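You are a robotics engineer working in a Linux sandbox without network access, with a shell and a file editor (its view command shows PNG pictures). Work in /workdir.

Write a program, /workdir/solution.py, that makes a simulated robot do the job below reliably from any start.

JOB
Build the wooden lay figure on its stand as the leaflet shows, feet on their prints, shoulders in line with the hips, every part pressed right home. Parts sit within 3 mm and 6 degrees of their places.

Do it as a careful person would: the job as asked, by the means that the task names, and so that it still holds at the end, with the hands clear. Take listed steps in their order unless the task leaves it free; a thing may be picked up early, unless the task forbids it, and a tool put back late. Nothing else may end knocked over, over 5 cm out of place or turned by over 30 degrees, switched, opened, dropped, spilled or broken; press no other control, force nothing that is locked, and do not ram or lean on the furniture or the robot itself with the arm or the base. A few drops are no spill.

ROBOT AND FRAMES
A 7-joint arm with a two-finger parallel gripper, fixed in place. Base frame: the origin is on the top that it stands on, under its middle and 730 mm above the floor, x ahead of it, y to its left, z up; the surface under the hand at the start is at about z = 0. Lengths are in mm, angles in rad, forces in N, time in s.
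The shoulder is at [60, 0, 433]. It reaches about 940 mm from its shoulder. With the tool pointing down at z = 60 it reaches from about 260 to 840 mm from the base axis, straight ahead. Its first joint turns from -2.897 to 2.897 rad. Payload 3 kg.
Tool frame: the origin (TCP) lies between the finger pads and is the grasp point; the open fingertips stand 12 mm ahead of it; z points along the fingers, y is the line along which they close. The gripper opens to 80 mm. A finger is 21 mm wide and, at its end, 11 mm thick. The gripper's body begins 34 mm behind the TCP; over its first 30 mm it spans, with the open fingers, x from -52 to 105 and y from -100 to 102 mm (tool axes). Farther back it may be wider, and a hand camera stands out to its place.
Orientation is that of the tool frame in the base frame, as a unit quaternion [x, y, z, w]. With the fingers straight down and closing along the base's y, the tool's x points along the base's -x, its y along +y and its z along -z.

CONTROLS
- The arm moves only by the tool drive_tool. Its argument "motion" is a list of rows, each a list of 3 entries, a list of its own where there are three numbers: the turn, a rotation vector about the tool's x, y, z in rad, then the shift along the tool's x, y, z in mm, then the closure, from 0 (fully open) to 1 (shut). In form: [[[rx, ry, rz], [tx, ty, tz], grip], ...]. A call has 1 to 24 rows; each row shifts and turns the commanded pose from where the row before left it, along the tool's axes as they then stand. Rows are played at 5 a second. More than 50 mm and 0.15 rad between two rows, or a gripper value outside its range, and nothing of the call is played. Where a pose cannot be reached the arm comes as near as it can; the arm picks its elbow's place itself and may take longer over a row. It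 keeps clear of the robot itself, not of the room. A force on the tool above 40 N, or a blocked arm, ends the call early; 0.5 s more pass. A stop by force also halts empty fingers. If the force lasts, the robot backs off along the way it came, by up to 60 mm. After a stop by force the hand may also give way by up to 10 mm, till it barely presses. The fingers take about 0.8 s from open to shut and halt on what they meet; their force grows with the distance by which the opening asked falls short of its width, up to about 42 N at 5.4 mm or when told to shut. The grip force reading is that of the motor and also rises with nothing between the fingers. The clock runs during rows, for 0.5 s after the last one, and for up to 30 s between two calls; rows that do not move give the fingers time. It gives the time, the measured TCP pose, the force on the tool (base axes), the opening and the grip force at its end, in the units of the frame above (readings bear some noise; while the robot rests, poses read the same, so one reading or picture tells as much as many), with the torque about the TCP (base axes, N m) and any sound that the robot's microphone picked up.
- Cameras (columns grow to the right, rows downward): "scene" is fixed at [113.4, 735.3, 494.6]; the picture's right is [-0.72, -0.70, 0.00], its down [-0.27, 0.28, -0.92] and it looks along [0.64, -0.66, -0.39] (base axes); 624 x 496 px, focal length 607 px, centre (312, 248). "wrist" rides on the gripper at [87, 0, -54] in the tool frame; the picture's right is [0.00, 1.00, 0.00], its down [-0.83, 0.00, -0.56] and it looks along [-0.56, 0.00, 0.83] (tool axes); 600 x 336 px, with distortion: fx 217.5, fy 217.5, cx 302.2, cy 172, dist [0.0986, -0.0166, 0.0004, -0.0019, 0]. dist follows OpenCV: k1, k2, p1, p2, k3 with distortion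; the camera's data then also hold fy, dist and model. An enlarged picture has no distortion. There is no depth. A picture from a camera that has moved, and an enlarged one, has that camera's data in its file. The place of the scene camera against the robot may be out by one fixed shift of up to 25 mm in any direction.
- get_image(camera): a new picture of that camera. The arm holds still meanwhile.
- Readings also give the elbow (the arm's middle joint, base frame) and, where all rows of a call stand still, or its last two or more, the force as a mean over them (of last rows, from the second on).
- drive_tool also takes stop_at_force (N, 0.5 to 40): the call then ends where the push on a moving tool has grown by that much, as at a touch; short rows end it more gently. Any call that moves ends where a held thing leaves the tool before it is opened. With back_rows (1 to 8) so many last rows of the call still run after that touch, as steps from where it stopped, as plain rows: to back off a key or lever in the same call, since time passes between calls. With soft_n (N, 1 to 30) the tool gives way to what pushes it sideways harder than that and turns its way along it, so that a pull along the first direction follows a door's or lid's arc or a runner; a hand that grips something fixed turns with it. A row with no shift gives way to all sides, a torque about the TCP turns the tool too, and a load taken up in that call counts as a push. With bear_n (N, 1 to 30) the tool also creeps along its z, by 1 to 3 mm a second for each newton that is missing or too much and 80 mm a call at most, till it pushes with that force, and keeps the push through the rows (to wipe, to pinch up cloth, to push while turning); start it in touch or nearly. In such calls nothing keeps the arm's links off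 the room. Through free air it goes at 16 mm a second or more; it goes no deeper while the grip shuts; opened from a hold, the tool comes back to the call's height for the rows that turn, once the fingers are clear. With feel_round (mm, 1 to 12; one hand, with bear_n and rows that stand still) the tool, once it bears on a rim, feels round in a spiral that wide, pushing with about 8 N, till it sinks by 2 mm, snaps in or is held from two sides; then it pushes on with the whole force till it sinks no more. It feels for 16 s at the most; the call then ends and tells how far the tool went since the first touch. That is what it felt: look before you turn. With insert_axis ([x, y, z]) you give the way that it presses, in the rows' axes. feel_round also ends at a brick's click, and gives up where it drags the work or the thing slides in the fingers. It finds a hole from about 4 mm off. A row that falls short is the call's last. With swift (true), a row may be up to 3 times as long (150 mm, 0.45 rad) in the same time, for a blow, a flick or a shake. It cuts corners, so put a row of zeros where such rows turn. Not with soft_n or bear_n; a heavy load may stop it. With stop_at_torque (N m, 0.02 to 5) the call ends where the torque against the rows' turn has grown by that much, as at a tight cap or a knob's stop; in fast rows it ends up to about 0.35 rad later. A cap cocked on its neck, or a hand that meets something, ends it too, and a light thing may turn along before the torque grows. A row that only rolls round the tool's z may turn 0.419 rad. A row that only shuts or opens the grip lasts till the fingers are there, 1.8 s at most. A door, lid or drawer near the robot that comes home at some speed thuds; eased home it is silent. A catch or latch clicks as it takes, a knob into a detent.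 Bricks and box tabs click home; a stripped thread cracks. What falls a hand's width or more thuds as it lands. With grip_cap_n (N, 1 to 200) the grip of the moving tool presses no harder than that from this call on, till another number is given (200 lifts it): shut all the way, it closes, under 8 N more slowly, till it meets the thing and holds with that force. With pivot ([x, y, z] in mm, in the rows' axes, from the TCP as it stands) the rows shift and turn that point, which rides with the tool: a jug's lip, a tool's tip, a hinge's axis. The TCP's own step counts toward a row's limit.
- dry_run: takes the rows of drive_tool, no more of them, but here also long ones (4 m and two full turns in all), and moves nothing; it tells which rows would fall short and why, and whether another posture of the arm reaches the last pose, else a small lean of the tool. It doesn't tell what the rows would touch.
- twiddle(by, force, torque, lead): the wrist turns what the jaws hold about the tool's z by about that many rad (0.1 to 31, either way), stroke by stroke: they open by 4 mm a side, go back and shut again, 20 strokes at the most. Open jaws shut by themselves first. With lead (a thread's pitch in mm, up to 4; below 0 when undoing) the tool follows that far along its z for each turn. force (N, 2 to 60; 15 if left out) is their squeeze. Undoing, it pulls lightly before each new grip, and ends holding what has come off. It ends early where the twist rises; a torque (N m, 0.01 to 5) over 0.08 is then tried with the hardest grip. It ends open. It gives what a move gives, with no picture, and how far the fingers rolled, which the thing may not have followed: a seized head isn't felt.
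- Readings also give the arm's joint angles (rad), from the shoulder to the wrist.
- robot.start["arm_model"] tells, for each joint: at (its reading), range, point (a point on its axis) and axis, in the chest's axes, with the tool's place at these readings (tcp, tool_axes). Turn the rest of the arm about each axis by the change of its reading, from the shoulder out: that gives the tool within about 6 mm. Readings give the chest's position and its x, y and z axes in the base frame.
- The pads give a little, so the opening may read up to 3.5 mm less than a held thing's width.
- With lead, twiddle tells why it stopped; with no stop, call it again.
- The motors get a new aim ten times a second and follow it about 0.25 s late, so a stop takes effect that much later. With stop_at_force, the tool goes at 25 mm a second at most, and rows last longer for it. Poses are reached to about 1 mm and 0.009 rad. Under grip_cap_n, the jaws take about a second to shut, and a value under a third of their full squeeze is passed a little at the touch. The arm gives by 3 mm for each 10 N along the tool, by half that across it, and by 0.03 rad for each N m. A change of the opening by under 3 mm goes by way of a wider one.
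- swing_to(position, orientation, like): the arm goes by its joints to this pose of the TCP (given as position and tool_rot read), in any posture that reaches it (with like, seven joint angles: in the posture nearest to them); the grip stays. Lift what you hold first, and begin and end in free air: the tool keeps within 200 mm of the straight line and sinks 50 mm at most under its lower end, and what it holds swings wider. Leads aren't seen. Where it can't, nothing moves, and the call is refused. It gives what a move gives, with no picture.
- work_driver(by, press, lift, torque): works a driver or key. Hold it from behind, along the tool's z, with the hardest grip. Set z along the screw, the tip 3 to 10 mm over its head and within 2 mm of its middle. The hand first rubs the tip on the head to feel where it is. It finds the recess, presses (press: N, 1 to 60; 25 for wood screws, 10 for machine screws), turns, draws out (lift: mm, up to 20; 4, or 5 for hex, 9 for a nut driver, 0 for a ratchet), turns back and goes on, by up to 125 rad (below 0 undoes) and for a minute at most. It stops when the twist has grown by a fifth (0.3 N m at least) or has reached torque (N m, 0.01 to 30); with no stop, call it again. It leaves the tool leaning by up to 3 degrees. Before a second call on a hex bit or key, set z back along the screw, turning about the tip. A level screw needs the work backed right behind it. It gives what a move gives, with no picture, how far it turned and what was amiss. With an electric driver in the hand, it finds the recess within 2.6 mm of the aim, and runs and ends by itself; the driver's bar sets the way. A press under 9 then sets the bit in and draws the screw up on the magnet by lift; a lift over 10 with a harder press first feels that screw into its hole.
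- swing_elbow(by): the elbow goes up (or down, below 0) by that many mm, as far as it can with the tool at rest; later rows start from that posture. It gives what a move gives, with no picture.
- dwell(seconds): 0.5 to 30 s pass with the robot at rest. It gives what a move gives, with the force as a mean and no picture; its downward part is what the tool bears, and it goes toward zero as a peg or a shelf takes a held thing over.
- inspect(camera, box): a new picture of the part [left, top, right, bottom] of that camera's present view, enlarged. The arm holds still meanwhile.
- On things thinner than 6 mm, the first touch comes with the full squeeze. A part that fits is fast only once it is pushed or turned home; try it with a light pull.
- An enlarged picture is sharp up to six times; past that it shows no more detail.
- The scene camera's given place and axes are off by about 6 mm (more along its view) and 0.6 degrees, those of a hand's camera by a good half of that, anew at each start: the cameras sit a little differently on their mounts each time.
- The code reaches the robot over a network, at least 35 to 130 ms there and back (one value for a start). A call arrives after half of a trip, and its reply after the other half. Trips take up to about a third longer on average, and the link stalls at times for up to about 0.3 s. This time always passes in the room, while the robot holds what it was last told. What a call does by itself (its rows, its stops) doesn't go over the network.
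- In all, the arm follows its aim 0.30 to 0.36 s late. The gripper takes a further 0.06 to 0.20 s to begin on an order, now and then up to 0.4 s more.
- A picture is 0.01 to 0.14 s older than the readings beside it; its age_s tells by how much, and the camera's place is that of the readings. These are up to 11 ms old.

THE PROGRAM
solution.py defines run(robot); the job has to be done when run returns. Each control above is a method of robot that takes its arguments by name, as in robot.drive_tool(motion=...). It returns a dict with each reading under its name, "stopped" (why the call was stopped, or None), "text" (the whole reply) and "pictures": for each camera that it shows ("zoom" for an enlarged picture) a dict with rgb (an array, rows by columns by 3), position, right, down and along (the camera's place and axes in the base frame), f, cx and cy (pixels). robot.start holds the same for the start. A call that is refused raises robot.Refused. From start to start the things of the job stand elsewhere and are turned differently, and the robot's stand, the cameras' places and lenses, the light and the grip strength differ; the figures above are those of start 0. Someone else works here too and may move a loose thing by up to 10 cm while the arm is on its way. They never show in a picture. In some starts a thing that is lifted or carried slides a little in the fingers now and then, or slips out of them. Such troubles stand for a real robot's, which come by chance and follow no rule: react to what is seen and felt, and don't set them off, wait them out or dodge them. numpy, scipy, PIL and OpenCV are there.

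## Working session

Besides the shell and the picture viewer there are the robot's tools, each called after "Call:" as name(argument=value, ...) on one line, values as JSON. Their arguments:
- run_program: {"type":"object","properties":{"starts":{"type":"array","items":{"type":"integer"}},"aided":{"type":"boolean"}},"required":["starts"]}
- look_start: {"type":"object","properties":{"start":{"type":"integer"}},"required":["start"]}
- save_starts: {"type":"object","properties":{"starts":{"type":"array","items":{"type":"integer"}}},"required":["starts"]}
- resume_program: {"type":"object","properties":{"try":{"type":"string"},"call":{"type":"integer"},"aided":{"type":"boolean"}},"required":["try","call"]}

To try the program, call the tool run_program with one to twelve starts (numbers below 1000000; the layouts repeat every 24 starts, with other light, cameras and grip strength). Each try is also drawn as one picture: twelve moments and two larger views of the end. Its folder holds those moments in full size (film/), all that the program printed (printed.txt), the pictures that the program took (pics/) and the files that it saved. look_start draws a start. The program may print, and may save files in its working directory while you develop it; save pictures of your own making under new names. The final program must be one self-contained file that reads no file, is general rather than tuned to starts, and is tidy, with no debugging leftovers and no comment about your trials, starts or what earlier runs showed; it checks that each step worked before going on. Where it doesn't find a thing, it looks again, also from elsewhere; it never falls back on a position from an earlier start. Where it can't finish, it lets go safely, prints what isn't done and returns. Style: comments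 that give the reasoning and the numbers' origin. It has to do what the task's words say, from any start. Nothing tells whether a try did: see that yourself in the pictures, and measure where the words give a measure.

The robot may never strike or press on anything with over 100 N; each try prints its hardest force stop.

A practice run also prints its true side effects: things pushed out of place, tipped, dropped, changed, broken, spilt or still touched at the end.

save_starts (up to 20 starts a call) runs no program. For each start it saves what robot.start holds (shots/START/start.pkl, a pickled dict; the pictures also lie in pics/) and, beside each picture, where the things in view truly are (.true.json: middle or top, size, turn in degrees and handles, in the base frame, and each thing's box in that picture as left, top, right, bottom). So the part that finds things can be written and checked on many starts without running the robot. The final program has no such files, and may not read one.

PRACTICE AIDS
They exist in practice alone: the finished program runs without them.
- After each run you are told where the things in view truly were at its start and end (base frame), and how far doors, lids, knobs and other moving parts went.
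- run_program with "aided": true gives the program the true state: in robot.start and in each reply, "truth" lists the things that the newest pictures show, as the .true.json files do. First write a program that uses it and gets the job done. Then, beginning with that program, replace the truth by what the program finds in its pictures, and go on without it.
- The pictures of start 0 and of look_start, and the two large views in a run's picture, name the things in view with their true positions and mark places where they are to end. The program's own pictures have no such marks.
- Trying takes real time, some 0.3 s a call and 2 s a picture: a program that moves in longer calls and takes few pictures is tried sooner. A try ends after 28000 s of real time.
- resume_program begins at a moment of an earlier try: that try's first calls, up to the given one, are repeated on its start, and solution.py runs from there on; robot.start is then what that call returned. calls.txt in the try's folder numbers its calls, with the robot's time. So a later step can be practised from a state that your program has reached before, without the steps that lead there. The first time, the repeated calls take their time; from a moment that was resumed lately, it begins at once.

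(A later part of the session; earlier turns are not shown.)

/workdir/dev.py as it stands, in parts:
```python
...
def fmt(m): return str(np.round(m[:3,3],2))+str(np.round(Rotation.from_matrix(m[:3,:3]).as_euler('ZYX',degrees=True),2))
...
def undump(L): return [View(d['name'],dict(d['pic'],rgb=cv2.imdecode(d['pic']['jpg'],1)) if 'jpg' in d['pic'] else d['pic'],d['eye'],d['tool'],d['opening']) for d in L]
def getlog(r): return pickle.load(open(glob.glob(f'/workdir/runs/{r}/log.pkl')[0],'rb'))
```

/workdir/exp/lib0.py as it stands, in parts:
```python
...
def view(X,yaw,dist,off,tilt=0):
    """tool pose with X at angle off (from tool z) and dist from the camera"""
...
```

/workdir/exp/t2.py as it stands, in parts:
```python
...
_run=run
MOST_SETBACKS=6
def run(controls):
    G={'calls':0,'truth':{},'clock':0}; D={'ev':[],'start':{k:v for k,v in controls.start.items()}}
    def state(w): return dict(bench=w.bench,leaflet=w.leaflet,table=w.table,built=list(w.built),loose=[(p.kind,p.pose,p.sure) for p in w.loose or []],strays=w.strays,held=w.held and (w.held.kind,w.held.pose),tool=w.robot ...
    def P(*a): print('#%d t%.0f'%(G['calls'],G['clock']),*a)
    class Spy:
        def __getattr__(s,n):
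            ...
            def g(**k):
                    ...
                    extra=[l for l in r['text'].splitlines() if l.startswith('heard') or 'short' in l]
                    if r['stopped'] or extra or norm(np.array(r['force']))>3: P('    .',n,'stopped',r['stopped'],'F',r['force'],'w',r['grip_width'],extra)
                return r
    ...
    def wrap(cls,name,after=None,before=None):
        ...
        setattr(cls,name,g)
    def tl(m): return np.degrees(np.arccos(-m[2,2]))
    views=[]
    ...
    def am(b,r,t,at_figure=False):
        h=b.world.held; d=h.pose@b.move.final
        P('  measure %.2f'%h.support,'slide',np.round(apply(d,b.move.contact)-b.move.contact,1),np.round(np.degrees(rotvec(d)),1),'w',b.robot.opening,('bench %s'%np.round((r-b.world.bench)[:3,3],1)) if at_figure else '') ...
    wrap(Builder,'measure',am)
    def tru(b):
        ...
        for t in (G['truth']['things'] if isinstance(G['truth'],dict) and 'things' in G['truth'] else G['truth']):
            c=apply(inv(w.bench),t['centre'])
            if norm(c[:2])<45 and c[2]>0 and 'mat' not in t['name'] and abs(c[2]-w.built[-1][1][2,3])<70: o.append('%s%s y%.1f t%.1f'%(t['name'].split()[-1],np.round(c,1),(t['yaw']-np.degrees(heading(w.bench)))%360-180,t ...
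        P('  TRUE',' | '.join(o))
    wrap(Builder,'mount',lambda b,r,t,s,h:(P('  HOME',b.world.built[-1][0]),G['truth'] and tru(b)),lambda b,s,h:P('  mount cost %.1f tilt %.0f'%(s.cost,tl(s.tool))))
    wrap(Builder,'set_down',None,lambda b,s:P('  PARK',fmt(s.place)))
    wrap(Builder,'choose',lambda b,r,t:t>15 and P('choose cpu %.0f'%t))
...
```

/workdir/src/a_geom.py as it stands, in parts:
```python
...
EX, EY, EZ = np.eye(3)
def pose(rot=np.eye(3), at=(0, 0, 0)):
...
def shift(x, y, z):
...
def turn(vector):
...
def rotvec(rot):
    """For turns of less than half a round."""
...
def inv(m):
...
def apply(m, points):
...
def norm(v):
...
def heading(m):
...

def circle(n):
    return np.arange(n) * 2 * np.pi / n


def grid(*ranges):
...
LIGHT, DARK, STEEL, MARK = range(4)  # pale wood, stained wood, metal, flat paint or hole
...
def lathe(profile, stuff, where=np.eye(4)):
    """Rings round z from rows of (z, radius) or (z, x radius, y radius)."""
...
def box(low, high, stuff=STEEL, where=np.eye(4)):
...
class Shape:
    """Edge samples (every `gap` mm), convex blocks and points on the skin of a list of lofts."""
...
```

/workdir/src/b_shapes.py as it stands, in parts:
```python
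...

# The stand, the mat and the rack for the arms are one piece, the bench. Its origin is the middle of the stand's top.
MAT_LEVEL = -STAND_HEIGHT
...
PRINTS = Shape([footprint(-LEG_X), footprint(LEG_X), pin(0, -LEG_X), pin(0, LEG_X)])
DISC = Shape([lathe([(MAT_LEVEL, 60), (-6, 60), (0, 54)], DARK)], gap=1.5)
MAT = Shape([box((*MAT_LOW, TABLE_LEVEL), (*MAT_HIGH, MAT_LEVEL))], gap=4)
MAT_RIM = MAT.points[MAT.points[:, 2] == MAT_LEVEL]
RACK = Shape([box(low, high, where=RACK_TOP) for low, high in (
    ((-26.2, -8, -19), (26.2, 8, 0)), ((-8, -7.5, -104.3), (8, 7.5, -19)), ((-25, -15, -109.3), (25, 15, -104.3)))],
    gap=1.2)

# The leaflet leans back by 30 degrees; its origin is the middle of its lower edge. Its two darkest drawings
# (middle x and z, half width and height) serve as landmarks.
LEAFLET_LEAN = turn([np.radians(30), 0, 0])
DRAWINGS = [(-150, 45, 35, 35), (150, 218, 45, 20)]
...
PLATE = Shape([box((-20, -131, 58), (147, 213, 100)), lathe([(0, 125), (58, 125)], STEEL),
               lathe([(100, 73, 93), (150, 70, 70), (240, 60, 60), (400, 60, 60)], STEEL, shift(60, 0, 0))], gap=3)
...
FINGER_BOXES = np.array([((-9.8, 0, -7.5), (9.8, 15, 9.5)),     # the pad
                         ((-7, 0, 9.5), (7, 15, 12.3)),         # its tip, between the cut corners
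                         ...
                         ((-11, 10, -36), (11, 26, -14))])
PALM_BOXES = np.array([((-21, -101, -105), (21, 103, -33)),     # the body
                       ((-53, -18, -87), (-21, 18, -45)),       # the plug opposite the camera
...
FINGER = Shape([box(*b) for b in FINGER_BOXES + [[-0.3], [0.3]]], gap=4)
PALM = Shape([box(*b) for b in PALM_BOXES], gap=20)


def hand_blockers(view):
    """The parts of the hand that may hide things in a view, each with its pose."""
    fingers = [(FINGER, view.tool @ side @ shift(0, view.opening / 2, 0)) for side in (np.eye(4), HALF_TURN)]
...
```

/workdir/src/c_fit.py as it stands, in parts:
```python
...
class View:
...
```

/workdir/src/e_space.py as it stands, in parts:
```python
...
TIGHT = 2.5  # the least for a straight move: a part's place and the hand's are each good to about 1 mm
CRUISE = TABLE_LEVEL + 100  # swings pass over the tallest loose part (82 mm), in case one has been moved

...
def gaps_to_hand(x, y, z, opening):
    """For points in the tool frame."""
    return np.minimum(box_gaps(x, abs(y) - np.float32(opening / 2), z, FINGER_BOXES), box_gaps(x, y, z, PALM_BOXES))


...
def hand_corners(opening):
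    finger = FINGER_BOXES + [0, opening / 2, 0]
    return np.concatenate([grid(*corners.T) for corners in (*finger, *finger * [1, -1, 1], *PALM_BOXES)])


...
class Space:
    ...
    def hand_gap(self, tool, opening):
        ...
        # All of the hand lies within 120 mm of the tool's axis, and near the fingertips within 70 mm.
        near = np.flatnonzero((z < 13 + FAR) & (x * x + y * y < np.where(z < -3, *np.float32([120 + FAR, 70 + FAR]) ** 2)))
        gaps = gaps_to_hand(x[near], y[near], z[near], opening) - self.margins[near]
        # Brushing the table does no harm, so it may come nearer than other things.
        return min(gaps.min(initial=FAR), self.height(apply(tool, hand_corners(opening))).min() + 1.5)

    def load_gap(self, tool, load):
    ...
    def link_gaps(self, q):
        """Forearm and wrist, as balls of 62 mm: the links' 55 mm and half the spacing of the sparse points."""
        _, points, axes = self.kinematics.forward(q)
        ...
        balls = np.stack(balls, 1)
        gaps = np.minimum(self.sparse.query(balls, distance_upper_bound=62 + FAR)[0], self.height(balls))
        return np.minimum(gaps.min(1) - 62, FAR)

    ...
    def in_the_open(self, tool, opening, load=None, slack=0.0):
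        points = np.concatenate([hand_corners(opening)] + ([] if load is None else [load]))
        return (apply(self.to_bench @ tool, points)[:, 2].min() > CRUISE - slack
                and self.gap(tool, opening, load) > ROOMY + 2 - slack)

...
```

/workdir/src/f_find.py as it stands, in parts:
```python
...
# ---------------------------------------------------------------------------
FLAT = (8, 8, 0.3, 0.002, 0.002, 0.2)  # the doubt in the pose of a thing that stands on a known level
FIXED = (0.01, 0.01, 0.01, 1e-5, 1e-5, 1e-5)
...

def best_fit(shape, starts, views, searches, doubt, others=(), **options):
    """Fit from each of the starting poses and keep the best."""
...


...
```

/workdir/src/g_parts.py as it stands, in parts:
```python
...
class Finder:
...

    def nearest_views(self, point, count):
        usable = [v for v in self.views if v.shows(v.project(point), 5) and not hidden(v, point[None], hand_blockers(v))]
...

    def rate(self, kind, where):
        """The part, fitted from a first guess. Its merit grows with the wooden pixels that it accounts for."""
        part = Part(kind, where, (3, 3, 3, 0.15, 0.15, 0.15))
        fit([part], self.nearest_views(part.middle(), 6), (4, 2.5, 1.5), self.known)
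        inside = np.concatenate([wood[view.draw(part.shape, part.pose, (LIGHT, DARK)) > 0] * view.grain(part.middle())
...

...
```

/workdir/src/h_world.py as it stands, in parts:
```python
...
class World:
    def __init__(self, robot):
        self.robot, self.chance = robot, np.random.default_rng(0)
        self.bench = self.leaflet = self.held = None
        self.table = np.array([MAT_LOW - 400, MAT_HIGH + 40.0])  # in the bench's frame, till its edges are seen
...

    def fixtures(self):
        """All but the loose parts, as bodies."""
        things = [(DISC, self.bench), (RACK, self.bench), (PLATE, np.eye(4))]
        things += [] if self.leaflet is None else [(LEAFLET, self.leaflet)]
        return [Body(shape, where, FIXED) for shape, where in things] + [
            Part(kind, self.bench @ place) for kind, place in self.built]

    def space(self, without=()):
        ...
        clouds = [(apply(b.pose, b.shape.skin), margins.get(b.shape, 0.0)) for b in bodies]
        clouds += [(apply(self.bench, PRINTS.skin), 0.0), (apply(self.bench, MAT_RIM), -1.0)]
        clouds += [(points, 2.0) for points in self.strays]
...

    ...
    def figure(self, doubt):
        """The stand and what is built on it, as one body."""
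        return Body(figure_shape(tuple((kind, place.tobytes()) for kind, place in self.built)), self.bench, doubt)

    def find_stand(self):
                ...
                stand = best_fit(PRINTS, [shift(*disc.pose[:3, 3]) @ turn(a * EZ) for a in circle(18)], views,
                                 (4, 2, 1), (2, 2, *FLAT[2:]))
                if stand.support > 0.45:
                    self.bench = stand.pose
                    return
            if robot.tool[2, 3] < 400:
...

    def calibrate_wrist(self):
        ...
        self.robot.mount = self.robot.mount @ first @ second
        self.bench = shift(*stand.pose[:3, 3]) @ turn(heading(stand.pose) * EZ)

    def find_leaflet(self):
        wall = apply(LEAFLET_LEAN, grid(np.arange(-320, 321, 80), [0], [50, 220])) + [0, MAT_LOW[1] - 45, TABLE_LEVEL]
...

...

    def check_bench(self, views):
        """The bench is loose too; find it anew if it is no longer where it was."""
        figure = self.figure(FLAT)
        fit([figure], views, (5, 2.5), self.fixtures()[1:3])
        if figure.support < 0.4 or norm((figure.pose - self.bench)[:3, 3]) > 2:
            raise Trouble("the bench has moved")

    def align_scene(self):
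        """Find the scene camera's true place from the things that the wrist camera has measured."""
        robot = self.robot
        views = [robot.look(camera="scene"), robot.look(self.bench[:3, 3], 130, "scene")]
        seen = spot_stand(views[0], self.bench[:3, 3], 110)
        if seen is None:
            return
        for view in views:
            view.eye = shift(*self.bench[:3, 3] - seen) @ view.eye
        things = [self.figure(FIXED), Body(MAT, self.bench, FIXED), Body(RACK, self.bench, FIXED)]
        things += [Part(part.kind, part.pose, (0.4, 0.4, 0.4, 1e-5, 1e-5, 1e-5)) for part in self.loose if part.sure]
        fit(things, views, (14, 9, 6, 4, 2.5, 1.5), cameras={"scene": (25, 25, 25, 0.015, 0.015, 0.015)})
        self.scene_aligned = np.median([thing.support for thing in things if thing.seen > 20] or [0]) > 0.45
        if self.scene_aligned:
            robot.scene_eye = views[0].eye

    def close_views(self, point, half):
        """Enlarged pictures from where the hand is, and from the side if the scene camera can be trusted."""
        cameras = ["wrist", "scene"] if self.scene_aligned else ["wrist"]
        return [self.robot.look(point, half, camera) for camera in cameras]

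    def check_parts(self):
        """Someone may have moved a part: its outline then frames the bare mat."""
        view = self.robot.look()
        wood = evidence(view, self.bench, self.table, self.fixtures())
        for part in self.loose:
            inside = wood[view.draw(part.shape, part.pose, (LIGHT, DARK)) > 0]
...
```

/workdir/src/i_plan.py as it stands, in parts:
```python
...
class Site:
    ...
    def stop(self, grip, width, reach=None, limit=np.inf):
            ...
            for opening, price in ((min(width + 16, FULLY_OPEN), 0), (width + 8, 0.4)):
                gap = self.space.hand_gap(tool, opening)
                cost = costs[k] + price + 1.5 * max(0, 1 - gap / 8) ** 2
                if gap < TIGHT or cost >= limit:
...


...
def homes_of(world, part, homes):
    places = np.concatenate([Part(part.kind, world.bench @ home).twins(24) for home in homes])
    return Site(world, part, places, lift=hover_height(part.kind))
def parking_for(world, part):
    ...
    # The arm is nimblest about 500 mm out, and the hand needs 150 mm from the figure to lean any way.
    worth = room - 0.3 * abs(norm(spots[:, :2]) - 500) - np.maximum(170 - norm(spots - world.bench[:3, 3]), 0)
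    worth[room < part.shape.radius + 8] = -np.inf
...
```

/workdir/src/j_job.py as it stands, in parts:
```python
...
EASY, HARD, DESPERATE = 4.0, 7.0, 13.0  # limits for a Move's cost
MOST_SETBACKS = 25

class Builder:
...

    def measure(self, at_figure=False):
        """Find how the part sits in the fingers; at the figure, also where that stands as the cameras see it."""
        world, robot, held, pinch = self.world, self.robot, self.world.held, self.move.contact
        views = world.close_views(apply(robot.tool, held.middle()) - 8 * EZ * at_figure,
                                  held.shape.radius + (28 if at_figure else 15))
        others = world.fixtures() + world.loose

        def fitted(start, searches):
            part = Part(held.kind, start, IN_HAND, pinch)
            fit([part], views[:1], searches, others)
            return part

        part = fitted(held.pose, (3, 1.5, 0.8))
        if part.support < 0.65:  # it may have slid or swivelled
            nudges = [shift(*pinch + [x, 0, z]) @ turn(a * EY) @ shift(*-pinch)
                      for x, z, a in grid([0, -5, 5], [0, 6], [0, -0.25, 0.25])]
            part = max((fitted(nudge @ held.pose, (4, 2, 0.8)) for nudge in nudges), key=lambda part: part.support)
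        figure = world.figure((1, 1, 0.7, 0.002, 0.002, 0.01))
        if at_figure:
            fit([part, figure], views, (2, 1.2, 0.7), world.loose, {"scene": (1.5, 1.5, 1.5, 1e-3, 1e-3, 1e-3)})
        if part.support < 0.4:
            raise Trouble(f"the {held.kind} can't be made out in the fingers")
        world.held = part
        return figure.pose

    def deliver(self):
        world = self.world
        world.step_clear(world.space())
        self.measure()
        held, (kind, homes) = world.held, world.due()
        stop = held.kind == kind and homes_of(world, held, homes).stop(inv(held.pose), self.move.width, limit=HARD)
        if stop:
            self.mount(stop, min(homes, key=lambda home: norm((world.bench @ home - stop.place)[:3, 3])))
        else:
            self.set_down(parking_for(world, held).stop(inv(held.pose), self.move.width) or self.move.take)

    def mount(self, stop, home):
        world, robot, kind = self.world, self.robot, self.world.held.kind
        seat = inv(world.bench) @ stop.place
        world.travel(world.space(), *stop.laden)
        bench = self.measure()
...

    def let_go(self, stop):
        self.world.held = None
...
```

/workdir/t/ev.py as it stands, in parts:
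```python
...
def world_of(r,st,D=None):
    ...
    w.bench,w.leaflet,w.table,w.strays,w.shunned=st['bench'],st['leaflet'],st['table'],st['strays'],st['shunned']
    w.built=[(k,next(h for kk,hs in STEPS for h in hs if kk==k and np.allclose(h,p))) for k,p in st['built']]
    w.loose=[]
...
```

View /workdir/v/a.jpg

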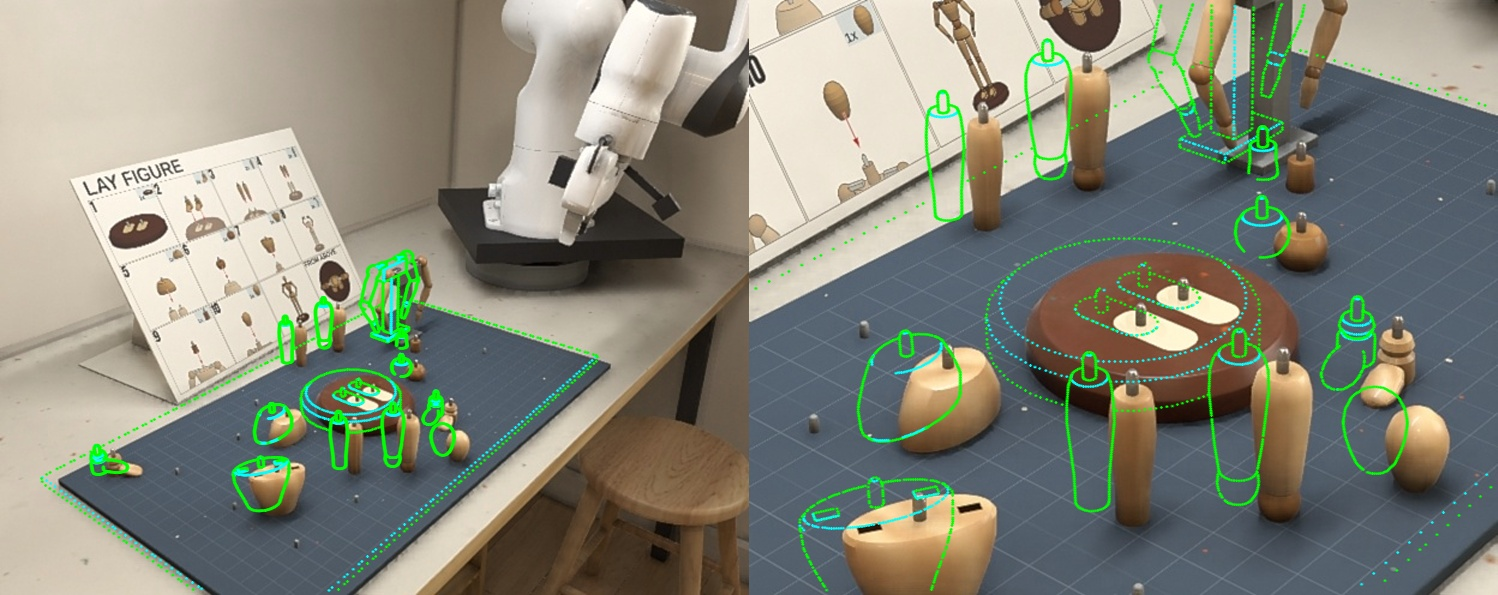

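```bash
cd /workdir && python3 - <<'E'
import re
def sub(f,a,b,n=1):
    s=open(f).read(); assert s.count(a)>=1,(f,a); 
    assert n!=1 or s.count(a)==1,(f,a,s.count(a))
    open(f,'w').write(s.replace(a,b))
f='src/b_shapes.py'
sub(f,"# The stand, the mat and the rack for the arms are one piece, the bench. Its origin is the middle of the stand's top.",
"""# The mat with its studs and the rack for the arms is one piece, the bench. The stand sits loose in its middle; the
# origin of both is the middle of the stand's top.""")
sub(f,"""    gap=1.2)

# The leaflet""","""    gap=1.2)
STUDS = Shape([lathe([(0, 2.2), (7, 2.2)], STEEL, shift(x, y, MAT_LEVEL))
               for x, y in (*itertools.product((140, 225), (105, 20, -70)), (75, -110), (-225, 30))])

# The leaflet""")
sub(f,"PALM_BOXES = np.array([((-21, -101, -105), (21, 103, -33)),     # the body","PALM_BOXES = np.array([((-21, -101, -105), (21, 103, -33)),     # the body")
sub(f,"""PALM = Shape([box(*b) for b in PALM_BOXES], gap=20)
""","""PALM = Shape([box(*b) for b in PALM_BOXES], gap=20)
# The body touches things sooner than it looks; its bulk was measured by feel, as a box and three balls.
BULK_BOXES = np.r_[[((-33, -101, -105), (33, 103, -33))], PALM_BOXES[1:]]
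BULK_CENTRES, BULK_RADII = np.array([(0, 56, -79), (0, -56, -84), (0, 0, -112)]), np.array([55.5, 54, 57])
""")
f='src/e_space.py'
sub(f,"""    return np.minimum(box_gaps(x, abs(y) - np.float32(opening / 2), z, FINGER_BOXES), box_gaps(x, y, z, PALM_BOXES))
""","""    gaps = np.minimum(box_gaps(x, abs(y) - np.float32(opening / 2), z, FINGER_BOXES), box_gaps(x, y, z, BULK_BOXES))
    for (_, middle, back), radius in zip(BULK_CENTRES.tolist(), BULK_RADII.tolist()):
        gaps = np.minimum(gaps, np.sqrt(x * x + (y - middle) ** 2 + (z - back) ** 2) - radius)
    return gaps
""")
sub(f,"""    finger = FINGER_BOXES + [0, opening / 2, 0]
    return np.concatenate([grid(*corners.T) for corners in (*finger, *finger * [1, -1, 1], *PALM_BOXES)])
""","""    \"\"\"The hand's outermost points, and how far it reaches round each.\"\"\"
    finger = FINGER_BOXES + [0, opening / 2, 0]
    corners = np.concatenate([grid(*corners.T) for corners in (*finger, *finger * [1, -1, 1], *BULK_BOXES)])
    return np.r_[corners, BULK_CENTRES], np.r_[np.zeros(len(corners)), BULK_RADII]
""")
sub(f,"""        near = np.flatnonzero((z < 13 + FAR) & (x * x + y * y < np.where(z < -3, *np.float32([120 + FAR, 70 + FAR]) ** 2)))
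        gaps = gaps_to_hand(x[near], y[near], z[near], opening) - self.margins[near]
        # Brushing the table does no harm, so it may come nearer than other things.
        return min(gaps.min(initial=FAR), self.height(apply(tool, hand_corners(opening))).min() + 1.5)
""","""        girth = np.where(z < 0, np.float32(120 + FAR), np.float32(70 + FAR))
        near = np.flatnonzero((z < 13 + FAR) & (x * x + y * y < girth * girth))
        gaps = gaps_to_hand(x[near], y[near], z[near], opening) - self.margins[near]
        corners, radii = hand_corners(opening)
        # Brushing the table does no harm, so it may come nearer than other things.
        return min(gaps.min(initial=FAR), (self.height(apply(tool, corners)) - radii).min() + 1.5)
""")
sub(f,"""as balls of 62 mm: the links' 55 mm and half the spacing of the sparse points.""","""as balls of LINK mm.""")
sub(f,"""distance_upper_bound=62 + FAR)[0], self.height(balls))
        return np.minimum(gaps.min(1) - 62, FAR)""","""distance_upper_bound=LINK + FAR)[0], self.height(balls))
        return np.minimum(gaps.min(1) - LINK, FAR)""")
sub(f,"""CRUISE = TABLE""","""LINK = 66.0  # the radius of the arm's links, with half the spacing of the points that they are checked against
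CRUISE = TABLE""")
sub(f,"""        points = np.concatenate([hand_corners(opening)] + ([] if load is None else [load]))
        return (apply(self.to_bench @ tool, points)[:, 2].min() > CRUISE - slack
                and self.gap(tool, opening, load) > ROOMY + 2 - slack)""","""        lowest = min((apply(self.to_bench @ tool, points)[:, 2] - radii).min()
                     for points, radii in [hand_corners(opening)] + ([] if load is None else [(load, 0)]))
        return lowest > CRUISE - slack and self.gap(tool, opening, load) > ROOMY + 2 - slack""")
f='src/i_plan.py'
sub(f,"""                gap = self.space.hand_gap(tool, opening)
""","""                gap = min(self.space.hand_gap(tool, opening), self.space.hand_gap(tool, width))
""")
sub(f,"world.bench @ home).twins(24)","world.stand @ home).twins(24)")
sub(f,"norm(spots - world.bench[:3, 3])","norm(spots - world.stand[:3, 3])")
f='src/f_find.py'
s=open(f).read()
s=s.replace('''def find_leaflet(''','''def slide_onto(view, bodies, span):
    """The shift across the view, of up to `span` mm, that lays the most of the bodies' outlines on edges."""
    outlines = [outline_in(view, body, hand_blockers(view))[1:3] for body in bodies]
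    pixels, normals = map(np.concatenate, zip(*outlines))
    grain = view.grain(bodies[0].pose[:3, 3])
    # In red, both kinds of wood stand out from the mat. The blur lets outlines count that are 2 mm off.
    red = cv2.GaussianBlur(np.log(view.smooth[..., 0] + 20), (0, 0), 1.5 / grain)
    slopes = np.dstack(np.gradient(red)[::-1]) / grain
    shifts = grid(*[np.arange(-span, span, 1.5)] * 2)
    at = cv2.remap(slopes, np.float32(pixels + shifts[:, None] / grain), None, cv2.INTER_NEAREST)
    return view.eye[:3, :2] @ shifts[np.argmax(np.tanh(abs((at * normals).sum(2)) / 0.08).sum(1))]


def find_leaflet(''')
open(f,'w').write(s)
E
grep -n "bench" src/h_world.py src/j_job.py src/i_plan.py | wc -l
```

```text
37
```

```bash
cd /workdir && cat > t/edit.py <<'E'
def sub(f,a,b,n=1):
    f='/workdir/'+f; s=open(f).read(); assert s.count(a)>=1,(f,a)
    assert n!=1 or s.count(a)==1,(f,a,s.count(a))
    open(f,'w').write(s.replace(a,b))
def between(f,a,b,new):
    """replace from the start of a up to the start of b"""
    f='/workdir/'+f; s=open(f).read(); i=s.index(a); j=len(s) if b is None else s.index(b,i+1)
    open(f,'w').write(s[:i]+new+s[j:])
E
./py - <<'E'
from t.edit import *
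f='src/h_world.py'
sub(f,"self.bench = self.leaflet = self.held = None","self.bench = self.stand = self.leaflet = self.held = None")
sub(f,"things = [(DISC, self.bench), (RACK, self.bench), (PLATE, np.eye(4))]","things = [(DISC, self.stand), (RACK, self.bench), (PLATE, np.eye(4))]")
sub(f,"Part(kind, self.bench @ place) for kind, place in self.built]","Part(kind, self.stand @ place) for kind, place in self.built]")
sub(f,"clouds += [(apply(self.bench, PRINTS.skin), 0.0), (apply(self.bench, MAT_RIM), -1.0)]",
 "clouds += [(apply(self.stand, PRINTS.skin), 0.0), (apply(self.bench, np.r_[MAT_RIM, STUDS.skin]), -1.0)]")
sub(f,"for kind, place in self.built)), self.bench, doubt)","for kind, place in self.built)), self.stand, doubt)")
sub(f,"self.bench = stand.pose\n","self.bench = self.stand = stand.pose\n")
sub(f,"self.bench = shift(*stand.pose[:3, 3]) @ turn(heading(stand.pose) * EZ)","self.bench = self.stand = levelled(stand.pose)")
between(f,"    def check_bench(","    def close_views(",'''    def check_bench(self, views):
        """The bench and the stand are loose too: measure them anew, and search for the stand if it has gone."""
        figure = self.figure(FLAT)
        fit([figure], views, (8, 4, 2), self.fixtures()[1:3])
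        for view in views:
            middle = spot_stand(view, self.stand[:3, 3], 130) if figure.support < 0.45 else None
            if middle is not None:
                starts = [shift(*middle[:2], self.stand[2, 3]) @ turn(a * EZ) for a in circle(12)]
                near = sorted(views, key=lambda view: view.grain(middle))[:5]
                figure = best_fit(figure.shape, starts, near, (10, 5, 3, 2), (8, 8, 0.3, 0.002, 0.002, 0.4))
        if figure.support < 0.45:
            raise Trouble("the stand isn't to be seen with all that was built on it")
        carried = figure.pose @ inv(self.stand) @ self.bench
        bench = best_fit(Shape(MAT.lofts + RACK.lofts, gap=2), [self.bench, carried], views, (10, 5, 2.5), FLAT)
        self.stand = levelled(figure.pose)
        if bench.support > 0.45:
            self.bench = levelled(bench.pose)

    def align_scene(self):
        """Find the scene camera's true place from the things that the wrist camera has measured."""
        robot = self.robot
        views = [robot.look(camera="scene"), robot.look(self.stand[:3, 3], 170, "scene")]
        things = [self.figure(FIXED), Body(MAT, self.bench, FIXED), Body(RACK, self.bench, FIXED)]
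        things += [Part(part.kind, part.pose, (0.4, 0.4, 0.4, 1e-5, 1e-5, 1e-5)) for part in self.loose if part.sure]
        slide = slide_onto(views[1], things, 55)  # 25 mm, 6 mm more and 0.6 degrees, the last two taken twice
        for view in views:
            view.eye = shift(*-slide) @ view.eye
        fit(things, views, (9, 6, 4, 2.5, 1.5), cameras={"scene": (25, 25, 25, 0.015, 0.015, 0.015)})
        self.scene_aligned = np.median([thing.support for thing in things if thing.seen > 20] or [0]) > 0.45
        if self.scene_aligned:
            robot.scene_eye = views[0].eye

''')
sub('src/a_geom.py','''def circle(n):''','''def levelled(m):
    return shift(*m[:3, 3]) @ turn(heading(m) * EZ)


def circle(n):''')
sub('t/ev.py',"    w.built=","    w.stand=st.get('stand',st['bench'])\n    w.built=")
sub('t/sim.py',"    lf=(","    w.stand=w.bench\n    lf=(")
E
cat > t/sc.py <<'E'
from t.ev import *
for r in sys.argv[1:]:
    D=getlog(r); E=[e for e in D['ev'] if e[0]!='truth']
    e=next(e for e in E if e[0]=='scene'); w=world_of(r,e[2],D); V=undump(e[3])[-2:]; was=w.robot.scene_eye.copy()
    w.robot.scene_eye=camera_pose(D['start']['pictures']['scene'])
    for v in V: v.eye=w.robot.scene_eye
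    it=iter(V); w.robot.look=lambda *a,**k:next(it)
    t=time.time(); w.align_scene(); print(r,w.scene_aligned,fmt(inv(was)@w.robot.scene_eye),time.time()-t)
    e=next(e for e in E if e[0]=='survey'); V=undump(e[3]); b=w.bench; t=time.time()
    w.check_bench(V); print('  stand',fmt(inv(b)@w.stand),'bench',fmt(inv(b)@w.bench),time.time()-t); t=time.time()
    w.stand=b@shift(60,-70,0)@turn(.3*EZ); w.bench=b; w.check_bench(V); print('  stand',fmt(inv(b)@w.stand),'bench',fmt(inv(b)@w.bench),time.time()-t)
E
./py t/sc.py 014_start21 014_start9 014_start19 014_start0
```

```text
014_start21 True [-10.33  -4.56  -1.38][-0.58 -0.51  0.13] 3.5452122688293457
  stand [ 0.21 -0.19 -0.24][-0.42  0.    0.  ] bench [ 0.12 -0.33 -1.32][-0.03  0.    0.  ] 0.701829195022583
  stand [ 0.34 -0.1  -0.12][-0.21  0.    0.  ] bench [ 0.11 -0.32 -1.26][-0.03  0.    0.  ] 2.4763894081115723
014_start9 True [0.09 0.02 0.08][ 0.01 -0.   -0.  ] 1.9676437377929688
  stand [-0.03  0.04 -0.17][0.05 0.   0.  ] bench [ 0.17 -0.08 -0.69][-0.07  0.    0.  ] 0.947859525680542Traceback (most recent call last):
  File "/workdir/t/sc.py", line 11, in <module>
    w.stand=b@shift(60,-70,0)@turn(.3*EZ); w.bench=b; w.check_bench(V); print('  stand',fmt(inv(b)@w.stand),'bench',fmt(inv(b)@w.bench),time.time()-t)
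                                                      ~~~~~~~~~~~~~^^^
  File "h_", line 226, in check_bench
dev.Trouble: the stand isn't to be seen with all that was built on it
```

```bash
cd /workdir && cat > t/sc2.py <<'E'
from t.ev import *
for r in sys.argv[1:]:
    D=getlog(r); E=[e for e in D['ev'] if e[0]!='truth']
    for e in [e for e in E if e[0]=='survey']:
        V=undump(e[3]); w=world_of(r,e[2],D); b=w.bench; w.stand=b@shift(60,-70,0)@turn(.3*EZ); print(r,len(w.built))
        for v in V:
            m=spot_stand(v,w.stand[:3,3],130)
            if m is not None:
                near=sorted(V,key=lambda view: view.grain(m))[:5]
                f=best_fit(w.figure(FLAT).shape,[shift(*m[:2],b[2,3])@turn(a*EZ) for a in circle(12)],near,(10,5,3,2),(8,8,.3,.002,.002,.4))
                print('  ',m-b[:3,3],fmt(inv(b)@f.pose),f.support,[int(v.shows(v.project(m))) for v in near])
E
./py t/sc2.py 014_start9 014_start19 | head -60
```

```text
014_start9 0
   [-3.38  1.7  -0.23] [ 0.99  0.79 -0.1 ][ 2.91 -0.02 -0.01] 0.40839947617355926 [0, 0, 0, 0, 0]
   [-10.38  -0.4   -0.23] [ 0.87  0.64 -0.13][78.5   0.01 -0.02] 0.4285044117231679 [0, 0, 0, 0, 0]
   [-5.13  0.77 -0.23] [ 1.    0.85 -0.1 ][ 3.13 -0.02 -0.01] 0.4107518713764407 [0, 0, 0, 0, 0]
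   [ 1.19  6.87 -0.23] [ 1.36  1.36 -0.01][82.13  0.01 -0.01] 0.427811345168581 [0, 0, 0, 0, 0]
   [ 2.81  5.79 -0.23] [ 1.    0.79 -0.09][ 2.99 -0.02 -0.01] 0.41106635907656053 [0, 0, 0, 0, 0]
   [ 0.12  3.1  -0.23] [ 1.06  0.71 -0.09][-175.87    0.02    0.  ] 0.40962654288920103 [0, 0, 0, 0, 0]
   [-4.88 -7.4  -0.23] [ 0.91  0.72 -0.1 ][ 2.73 -0.02 -0.  ] 0.41149138925572903 [0, 0, 0, 0, 0]
   [ 4.32 -4.83 -0.23] [ 0.94  0.67 -0.09][ 2.69 -0.02 -0.  ] 0.410712407841044 [0, 0, 0, 0, 0]
014_start9 1
   [ 4.32 -6.7  -0.23] [-0.28 -0.17 -0.06][ 0.13 -0.01  0.02] 0.7537026379993045 [1, 1, 1, 1, 1]
   [ 2.62 -5.4  -0.23] [-0.31 -0.14 -0.05][ 0.2  -0.01  0.01] 0.7529465963428875 [1, 1, 1, 1, 1]
   [ 2.12 -7.4  -0.23] [-0.3  -0.16 -0.06][ 0.22 -0.01  0.01] 0.7556315188309134 [1, 1, 1, 1, 1]
   [ 3.62 -0.4  -0.23] [-0.31 -0.18 -0.06][ 0.06 -0.01  0.02] 0.752113189063913 [1, 1, 1, 1, 1]
   [-6.88 31.1  -0.23] [-2.32 27.89  0.26][-166.48   -0.     -0.01] 0.26687413185514564 [1, 1, 1, 1, 1]
   [13.29  5.98 -0.23] [-0.08 -0.27 -0.03][ 0.08 -0.02  0.02] 0.7564616197406564 [1, 1, 1, 1, 1]
   [ 7.66  4.72 -0.23] [-0.09 -0.28 -0.05][ 0.05 -0.02  0.02] 0.7541287531742291 [1, 1, 1, 1, 1]
   [ 7.12  3.1  -0.23] [-0.08 -0.29 -0.04][ 0.02 -0.02  0.02] 0.7548060939157949 [1, 1, 1, 1, 1]
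   [-2.51  2.66 -0.23] [-0.04 -0.24 -0.04][ 0.1  -0.03  0.01] 0.7452437368172863 [1, 1, 1, 1, 1]
   [ 0.12 -3.9  -0.23] [-0.3  -0.16 -0.06][ 0.21 -0.01  0.01] 0.7556368519145847 [1, 1, 1, 1, 1]
014_start9 1
   [ 3.62 -1.9  -0.23] [-0.63  0.16  0.  ][ 0.32  0.01 -0.02] 0.7284002610523591 [0, 1, 1, 1, 1]
   [ 6.12  0.1  -0.23] [-0.64  0.15 -0.  ][ 0.22  0.01 -0.01] 0.7279960592456729 [0, 1, 1, 1, 1]
   [10.62  6.6  -0.23] [-0.61  0.18 -0.01][ 0.21  0.02 -0.01] 0.7272843396864571 [0, 1, 1, 1, 1]
   [-3.97 -2.15 -0.23] [-0.63  0.19 -0.01][-0.1   0.02 -0.01] 0.726758420129533 [0, 1, 1, 1, 1]
   [-0.52  5.65 -0.23] [-0.64  0.18  0.01][ 0.22  0.01 -0.01] 0.7292173953731254 [0, 1, 1, 1, 1]
   [-1.75  5.43 -0.23] [-0.64  0.18  0.01][ 0.23  0.01 -0.01] 0.7291303718800615 [0, 1, 1, 1, 1]
   [-3.38 -1.9  -0.23] [-0.64  0.17  0.01][ 0.21  0.01 -0.01] 0.7297073929651514 [0, 1, 1, 1, 1]
014_start9 1
   [ 6.68 -8.71 -0.23] [0.13 0.23 0.1 ][ 1.03 -0.   -0.01] 0.7568873761915915 [0, 0, 0, 1, 1]
   [ 4.32 -6.7  -0.23] [0.12 0.23 0.09][ 1.05 -0.   -0.01] 0.7556696433044343 [0, 0, 0, 1, 1]
   [ 6.62  5.1  -0.23] [0.12 0.31 0.1 ][ 0.92 -0.   -0.02] 0.756633921544813 [0, 0, 0, 1, 1]
   [ 7.9   3.88 -0.23] [0.12 0.27 0.1 ][ 1.01 -0.   -0.01] 0.7585742802450127 [0, 0, 0, 1, 1]
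   [-25.55  19.43  -0.23] [-25.9   21.74   0.09][-65.85   0.    -0.  ] 0.21078575672430663 [0, 0, 0, 1, 1]
   [ 0.12  1.93 -0.23] [0.11 0.28 0.1 ][ 0.94  0.   -0.02] 0.7582133381320226 [0, 0, 0, 1, 1]
   [ -6.88 -10.9   -0.23] [0.1  0.26 0.1 ][ 0.89  0.   -0.01] 0.7584730769879773 [0, 0, 0, 1, 1]
014_start9 1
   [ 7.53 -6.78 -0.23] [ 0.26  0.3  -0.23][ 0.67 -0.01 -0.01] 0.72484052758983 [1, 1, 1, 1, 1]
   [15.67  9.32 -0.23] [5.49 6.53 0.03][21.15  0.   -0.01] 0.3357062515427567 [1, 1, 1, 1, 1]
   [-6.88 34.6  -0.23] [-7.91 31.79  0.01][-117.16    0.     -0.  ] 0.23714238280369376 [1, 1, 1, 1, 1]
   [-27.88  27.6   -0.23] [-27.26  26.07   0.11][172.19   0.02   0.  ] 0.21224195432145337 [1, 1, 1, 1, 1]
   [ 3.62 -5.9  -0.23] [ 0.24  0.25 -0.28][ 0.37 -0.   -0.  ] 0.7189875153763936 [1, 1, 1, 1, 1]
   [-8.5  -1.21 -0.23] [ 0.22  0.27 -0.28][ 0.34 -0.   -0.  ] 0.7191249368514024 [1, 1, 1, 1, 1]
   [-1.63  6.02 -0.23] [ 0.18  0.3  -0.2 ][ 0.75 -0.    0.  ] 0.7254794476899904 [1, 1, 1, 1, 1]
   [ 9.81  5.79 -0.23] [ 0.28  0.3  -0.22][ 0.74 -0.01 -0.  ] 0.722438227933276 [1, 1, 1, 1, 1]
014_start9 1
   [ 7.12  2.23 -0.23] [-0.24 -0.15  0.26][ 0.59 -0.   -0.01] 0.726735717526354 [1, 1, 1, 1, 1]
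   [ 8.12 -2.9  -0.23] [-0.18 -0.11  0.25][ 0.82  0.01 -0.01] 0.7315921663133803 [1, 1, 1, 1, 1]
   [ 10.62 -10.9   -0.23] [-0.18 -0.17  0.27][ 0.62  0.   -0.01] 0.7237988860831571 [1, 1, 1, 1, 1]
   [ 4.78 -6.23 -0.23] [-0.25 -0.14  0.25][ 0.59 -0.   -0.01] 0.7259406957992194 [1, 1, 1, 1, 1]
   [-2.94 -9.15 -0.23] [-0.21 -0.04  0.23][ 0.6  -0.   -0.01] 0.7267011600253974 [1, 1, 1, 1, 1]
   [-3.62 -2.97 -0.23] [-0.21 -0.07  0.25][ 0.59  0.01 -0.02] 0.7233028580480874 [1, 1, 1, 1, 1]
   [-17.38  31.1   -0.23] [-15.36  26.67  -0.12][-71.37  -0.01  -0.01] 0.2853968420262036 [1, 1, 1, 1, 1]
   [ 4.78  5.43 -0.23] [-0.17 -0.12  0.25][ 0.92  0.   -0.01] 0.7319218974889062 [1, 1, 1, 1, 1]
   [-1.88  6.6  -0.23] [-0.22 -0.1   0.25][ 0.43  0.   -0.01] 0.7263237106876976 [1, 1, 1, 1, 1]
014_start19 0
   [-3.48  3.02 -0.89] [-1.02 -0.   -0.15][-0.77 -0.01 -0.02] 0.47390907724746584 [0, 0, 0, 0, 0]
   [ 1.1   6.25 -0.89] [-1.03 -0.04 -0.15][-0.86 -0.01 -0.02] 0.4969876049777766 [0, 0, 0, 0, 0]
   [ 3.52  1.02 -0.89] [-0.95 -0.01 -0.14][-0.5  -0.01 -0.02] 0.4927900060037916 [0, 0, 0, 0, 0]
   [ 2.72  9.48 -0.89] [-0.51  0.09  0.03][-150.63   -0.     -0.  ] 0.4918350217545763 [0, 0, 0, 0, 0]
```

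```bash
cd /workdir && ./py - <<'E'
from t.edit import *
f='src/g_parts.py'
between(f,"    def nearest_views(","    def rate(","")
sub(f,"self.nearest_views(part.middle(), 6)","nearest_views(self.views, part.middle(), 6)")
sub('src/f_find.py',"def best_fit(",'''def nearest_views(views, point, count):
    usable = [v for v in views if v.shows(v.project(point), 5) and not hidden(v, point[None], hand_blockers(v))]
    return sorted(usable, key=lambda view: view.grain(point))[:count]


def best_fit(''')
f='src/h_world.py'
sub(f,"""                near = sorted(views, key=lambda view: view.grain(middle))[:5]
                figure = best_fit(figure.shape, starts, near, (10, 5, 3, 2), (8, 8, 0.3, 0.002, 0.002, 0.4))
""","""                figure = best_fit(figure.shape, starts, nearest_views(views, middle, 5), (10, 5, 3, 2), FLAT)
""")
sub(f,"if figure.support < 0.45 else None","if figure.support < 0.55 else None")
sub(f,"""        if figure.support < 0.45:
            raise Trouble("the stand isn't""","""        if figure.support < 0.55:
            raise Trouble("the stand isn't""")
sub('src/f_find.py',"FLAT = (8, 8, 0.3, 0.002, 0.002, 0.2)","FLAT = (8, 8, 0.05, 0.002, 0.002, 0.2)")
sub(f,"(2, 2, *FLAT[2:])","(2, 2, *FLAT[2:])")

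f='src/j_job.py'
between(f,"    def measure(","    def let_go(",'''    def measure(self, at_figure=False):
        """Find how the part sits in the fingers; at the figure, also where that stands as the cameras see it."""
        world, robot, held, pinch = self.world, self.robot, self.world.held, self.move.contact
        views = world.close_views(apply(robot.tool, held.middle()) - 8 * EZ * at_figure,
                                  held.shape.radius + (28 if at_figure else 15))
        others = world.fixtures() + world.loose

        def fitted(start, searches):
            part = Part(held.kind, start, IN_HAND, pinch)
            fit([part], views, searches, others, SCENE_SLACK)
            return part

        part = fitted(held.pose, (3, 1.5, 0.8))
        if part.support < 0.6:  # it may have slid or swivelled
            nudges = [shift(*pinch + [x, 0, z]) @ turn(a * EY) @ shift(*-pinch)
                      for x, z, a in grid([0, -5, 5], [0, 6], [0, -0.25, 0.25])]
            part = max((fitted(nudge @ held.pose, (4, 2, 0.8)) for nudge in nudges), key=lambda part: part.support)
        if at_figure:
            figure = world.figure((2, 2, 0.5, 0.002, 0.002, 0.01))
            fit([part, figure], views, (4, 2, 1.2, 0.7), world.loose, SCENE_SLACK)
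            if figure.support < 0.4:
                raise Trouble("the figure isn't where it was")
            world.stand = levelled(figure.pose)
            self.figure_support = figure.support
        if part.support < 0.4:
            raise Trouble(f"the {held.kind} can't be made out in the fingers")
        world.held = part

    def deliver(self):
        world = self.world
        world.step_clear(world.space())
        self.measure()
        held, (kind, homes) = world.held, world.due()
        stop = held.kind == kind and homes_of(world, held, homes).stop(inv(held.pose), self.move.width, limit=HARD)
        if stop:
            self.mount(stop, min(homes, key=lambda home: norm((world.stand @ home - stop.place)[:3, 3])))
        else:
            self.set_down(parking_for(world, held).stop(inv(held.pose), self.move.width) or self.move.take)

    def tool_over(self, seat, height):
        """The tool's pose with the held part at that height over a seat on the stand."""
        return self.world.stand @ shift(0, 0, height) @ seat @ inv(self.world.held.pose)

    def hover(self, seat, height):
        """Bring the part over its seat, till pictures of both show it within 0.6 mm: a third of what a pin's point catches."""
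        robot = self.robot
        robot.feel_to(self.tool_over(seat, height + 2))
        for _ in range(3):
            self.measure(at_figure=True)
            mouth, goal = self.world.held.pose[:3, 3], self.tool_over(seat, height)
            miss = apply(goal, mouth) - apply(robot.tool, mouth)
            if norm(miss[:2]) < 0.6 and norm(rotvec(inv(goal) @ robot.tool)) < 0.03:
                return
            robot.feel_to(goal, 3)
            robot.settle(goal, mouth)
            if norm(miss[:2]) < 1.5:
                return

    def press(self, seat):
        """Push the part down on its seat; True if it snapped home."""
        robot = self.robot
        robot.sounds.clear()
        robot.drive(self.tool_over(seat, 0.5), 1.2, stop_at_force=TOUCH)
        for _ in range(10):
            above = (inv(self.world.stand @ seat) @ robot.tool @ self.world.held.pose)[2, 3]
            print("      press", round(above, 1), robot.force, robot.sounds)
            if any("snap" in sound for sound in robot.sounds):
                return True
            if robot.force[2] > (PRESS if above < 2.5 else 5):
                break
            robot.play([[[0, 0, 0], (-0.8 * robot.tool[2, :3]).tolist(), robot.closure]] + robot.pause(2))
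        return False

    def mount(self, stop, home):
        world, robot, kind = self.world, self.robot, self.world.held.kind
        seat = inv(world.stand) @ stop.place
        world.travel(world.space(), *stop.laden)
        self.measure()
        for attempt in range(3):
            self.hover(seat, stop.lift)
            if self.press(seat):
                break
            robot.drive(shift(0, 0, (self.tool_over(seat, stop.lift) - robot.tool)[2, 3]) @ robot.tool, 2)
        else:
            world.shunned.append(stop.tool)
            raise Trouble(f"the {kind} didn't go home")
        world.built.append((kind, home))
        self.let_go(stop)

''')
sub(f,"MOST_SETBACKS = 25","""SCENE_SLACK = {"scene": (1.0, 1.0, 1.0, 1e-3, 1e-3, 1e-3)}  # how far the two cameras may disagree
PRESS = 15.0  # N
MOST_SETBACKS = 25""")
f='exp/t2.py'
sub(f,"np.arccos(-m[2,2])","np.arccos(np.clip(-m[2,2],-1,1))")
sub(f,"dict(bench=w.bench,","dict(bench=w.bench,stand=w.stand,")
sub(f,"'stopped',r['stopped'],","(r['stopped'] or '')[:50],")
sub(f,"('bench %s'%np.round((r-b.world.bench)[:3,3],1))","('fig %.2f stand %s y%.1f'%(b.figure_support,np.round((inv(b.world.bench)@b.world.stand)[:3,3],1),np.degrees(heading(inv(b.world.bench)@b.world.stand))))")
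sub(f,"c=apply(inv(w.bench),t['centre'])","c=apply(inv(w.stand),t['centre'])")
sub(f,"if norm(c[:2])<45 and c[2]>0 and 'mat' not in t['name'] and abs(c[2]-w.built[-1][1][2,3])<70:","if norm(c[:2])<50 and c[2]>0 and w.built[-1][0] in t['name']:")
sub(f,"heading(w.bench)))%360","heading(w.stand)))%360")
sub(f,"if r['stopped'] or extra or norm(np.array(r['force']))>3:","if r['stopped'] or (extra or norm(np.array(r['force']))>3) and not G.get('pressing'):")
sub(f,"    wrap(Builder,'set_down'","    wrap(Builder,'press',lambda *a:G.update(pressing=0),lambda *a:G.update(pressing=1))\n    wrap(Builder,'set_down'")
sub(f,"MOST_SETBACKS=6","MOST_SETBACKS=4")
E
./py t/sc.py 014_start9 014_start19; ./build.sh exp/t2.py; export OMP_NUM_THREADS=1; (./py t/k.py 0 & ./py t/k.py 1; wait)
```

```text
014_start9 True [0.09 0.02 0.08][ 0.01 -0.   -0.  ] 2.045182943344116
  stand [-0.05  0.06 -0.02][0.04 0.   0.  ] bench [ 0.15 -0.12 -0.07][-0.06  0.    0.  ] 1.0837509632110596
  stand [ 0.14  0.03 -0.02][0.32 0.   0.  ] bench [ 0.14 -0.12 -0.05][-0.06  0.    0.  ] 2.554295778274536
014_start19 True [-0.09  0.12  0.04][-0.02  0.01  0.01] 2.4609837532043457
  stand [-0.09  0.23 -0.03][0.22 0.   0.  ] bench [-0.04 -0.3  -0.13][-0.04  0.    0.  ] 0.9806740283966064
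  stand [ 0.25 -0.01 -0.03][0.43 0.   0.  ] bench [-0.04 -0.31 -0.1 ][-0.04  0.    0.  ] 2.566524028778076
1951 solution.py
1 neck direct 1.0 w13 c0,5 t0>0 4s park 0.8 w13 c0,5 t0>0 2s (array([  0.,   0.,   1., 311., 346.,   8.]), array([ 0.16,  0.26,  0.01,  2.97, -0.  , -0.08, -0.36]), 'skew 0')
1 chest direct 1.9 w54 c-3,2 t0>0 4s park 1.9 w54 c-3,2 t0>0 5s (array([  0.,   0.,   1., 311., 346.,   8.]), array([ 0.55,  0.26, -0.29,  2.99, -0.71, -0.12,  1.18]), 'skew 0')
2 pelvis direct 3.7 w5 c-3,10 t13>34 5s park 3.9 w5 c-3,10 t13>34 6s (array([  0.,   0.,   1., 304., 290.,   8.]), array([-0.08,  0.24,  0.37,  2.99, -0.85,  0.23,  0.38]), 'skew 0')
2 arm direct NONE 7s park 5.6 w15 c3,7 t13>15 6s (array([  0.,  -1.,   0., 219., 372.,  17.]), array([ 1.13,  0.46, -0.5 ,  2.61,  0.01,  0.01,  1.23]), 'skew 28')
4 arm direct NONE 5s park NONE 2s 
3 arm direct 6.0 w13 c-6,10 t32>61 9s park 1.8 w15 c-3,7 t15>15 4s (array([ -1.,  -1.,   0., 418., 109.,  17.]), array([-0.07,  0.19, -0.4 ,  2.96, -0.09,  0.26, -0.29]), 'skew 0')
8 arm direct NONE 11s park 5.6 w15 c-6,5 t42>45 12s (array([  1.,   1.,   0., 431., 322.,  17.]), array([ 1.13,  0.43, -0.13,  2.49, -0.31,  0.94, -0.08]), 'skew 14')
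14 chest direct 3.2 w54 c0,2 t3>89 1s park NONE 3s 
7 arm direct NONE 6s park NONE 2s 
6 neck direct 6.8 w13 c6,11 t23>23 17s park 6.6 w13 c6,11 t23>23 16s (array([  0.,   0.,   1., 365., 325.,   8.]), array([-0.15,  0.2 ,  0.32,  2.96,  1.2 ,  0.36,  0.03]), 'skew 14')
8 neck direct NONE 3s park 4.7 w13 c0,8 t10>15 3s (array([  0.,   1.,   0., 415., 262.,  15.]), array([ 0.11,  0.43,  0.62,  2.8 ,  2.35, -0.16,  1.58]), 'skew 0')
23 chest direct 1.7 w34 c3,5 t35>34 1s park 1.7 w34 c3,5 t35>34 1s (array([  0.,   0.,   1., 385., 195.,   8.]), array([0.2 , 0.22, 0.29, 2.94, 0.22, 0.59, 0.1 ]), 'skew 0')
```

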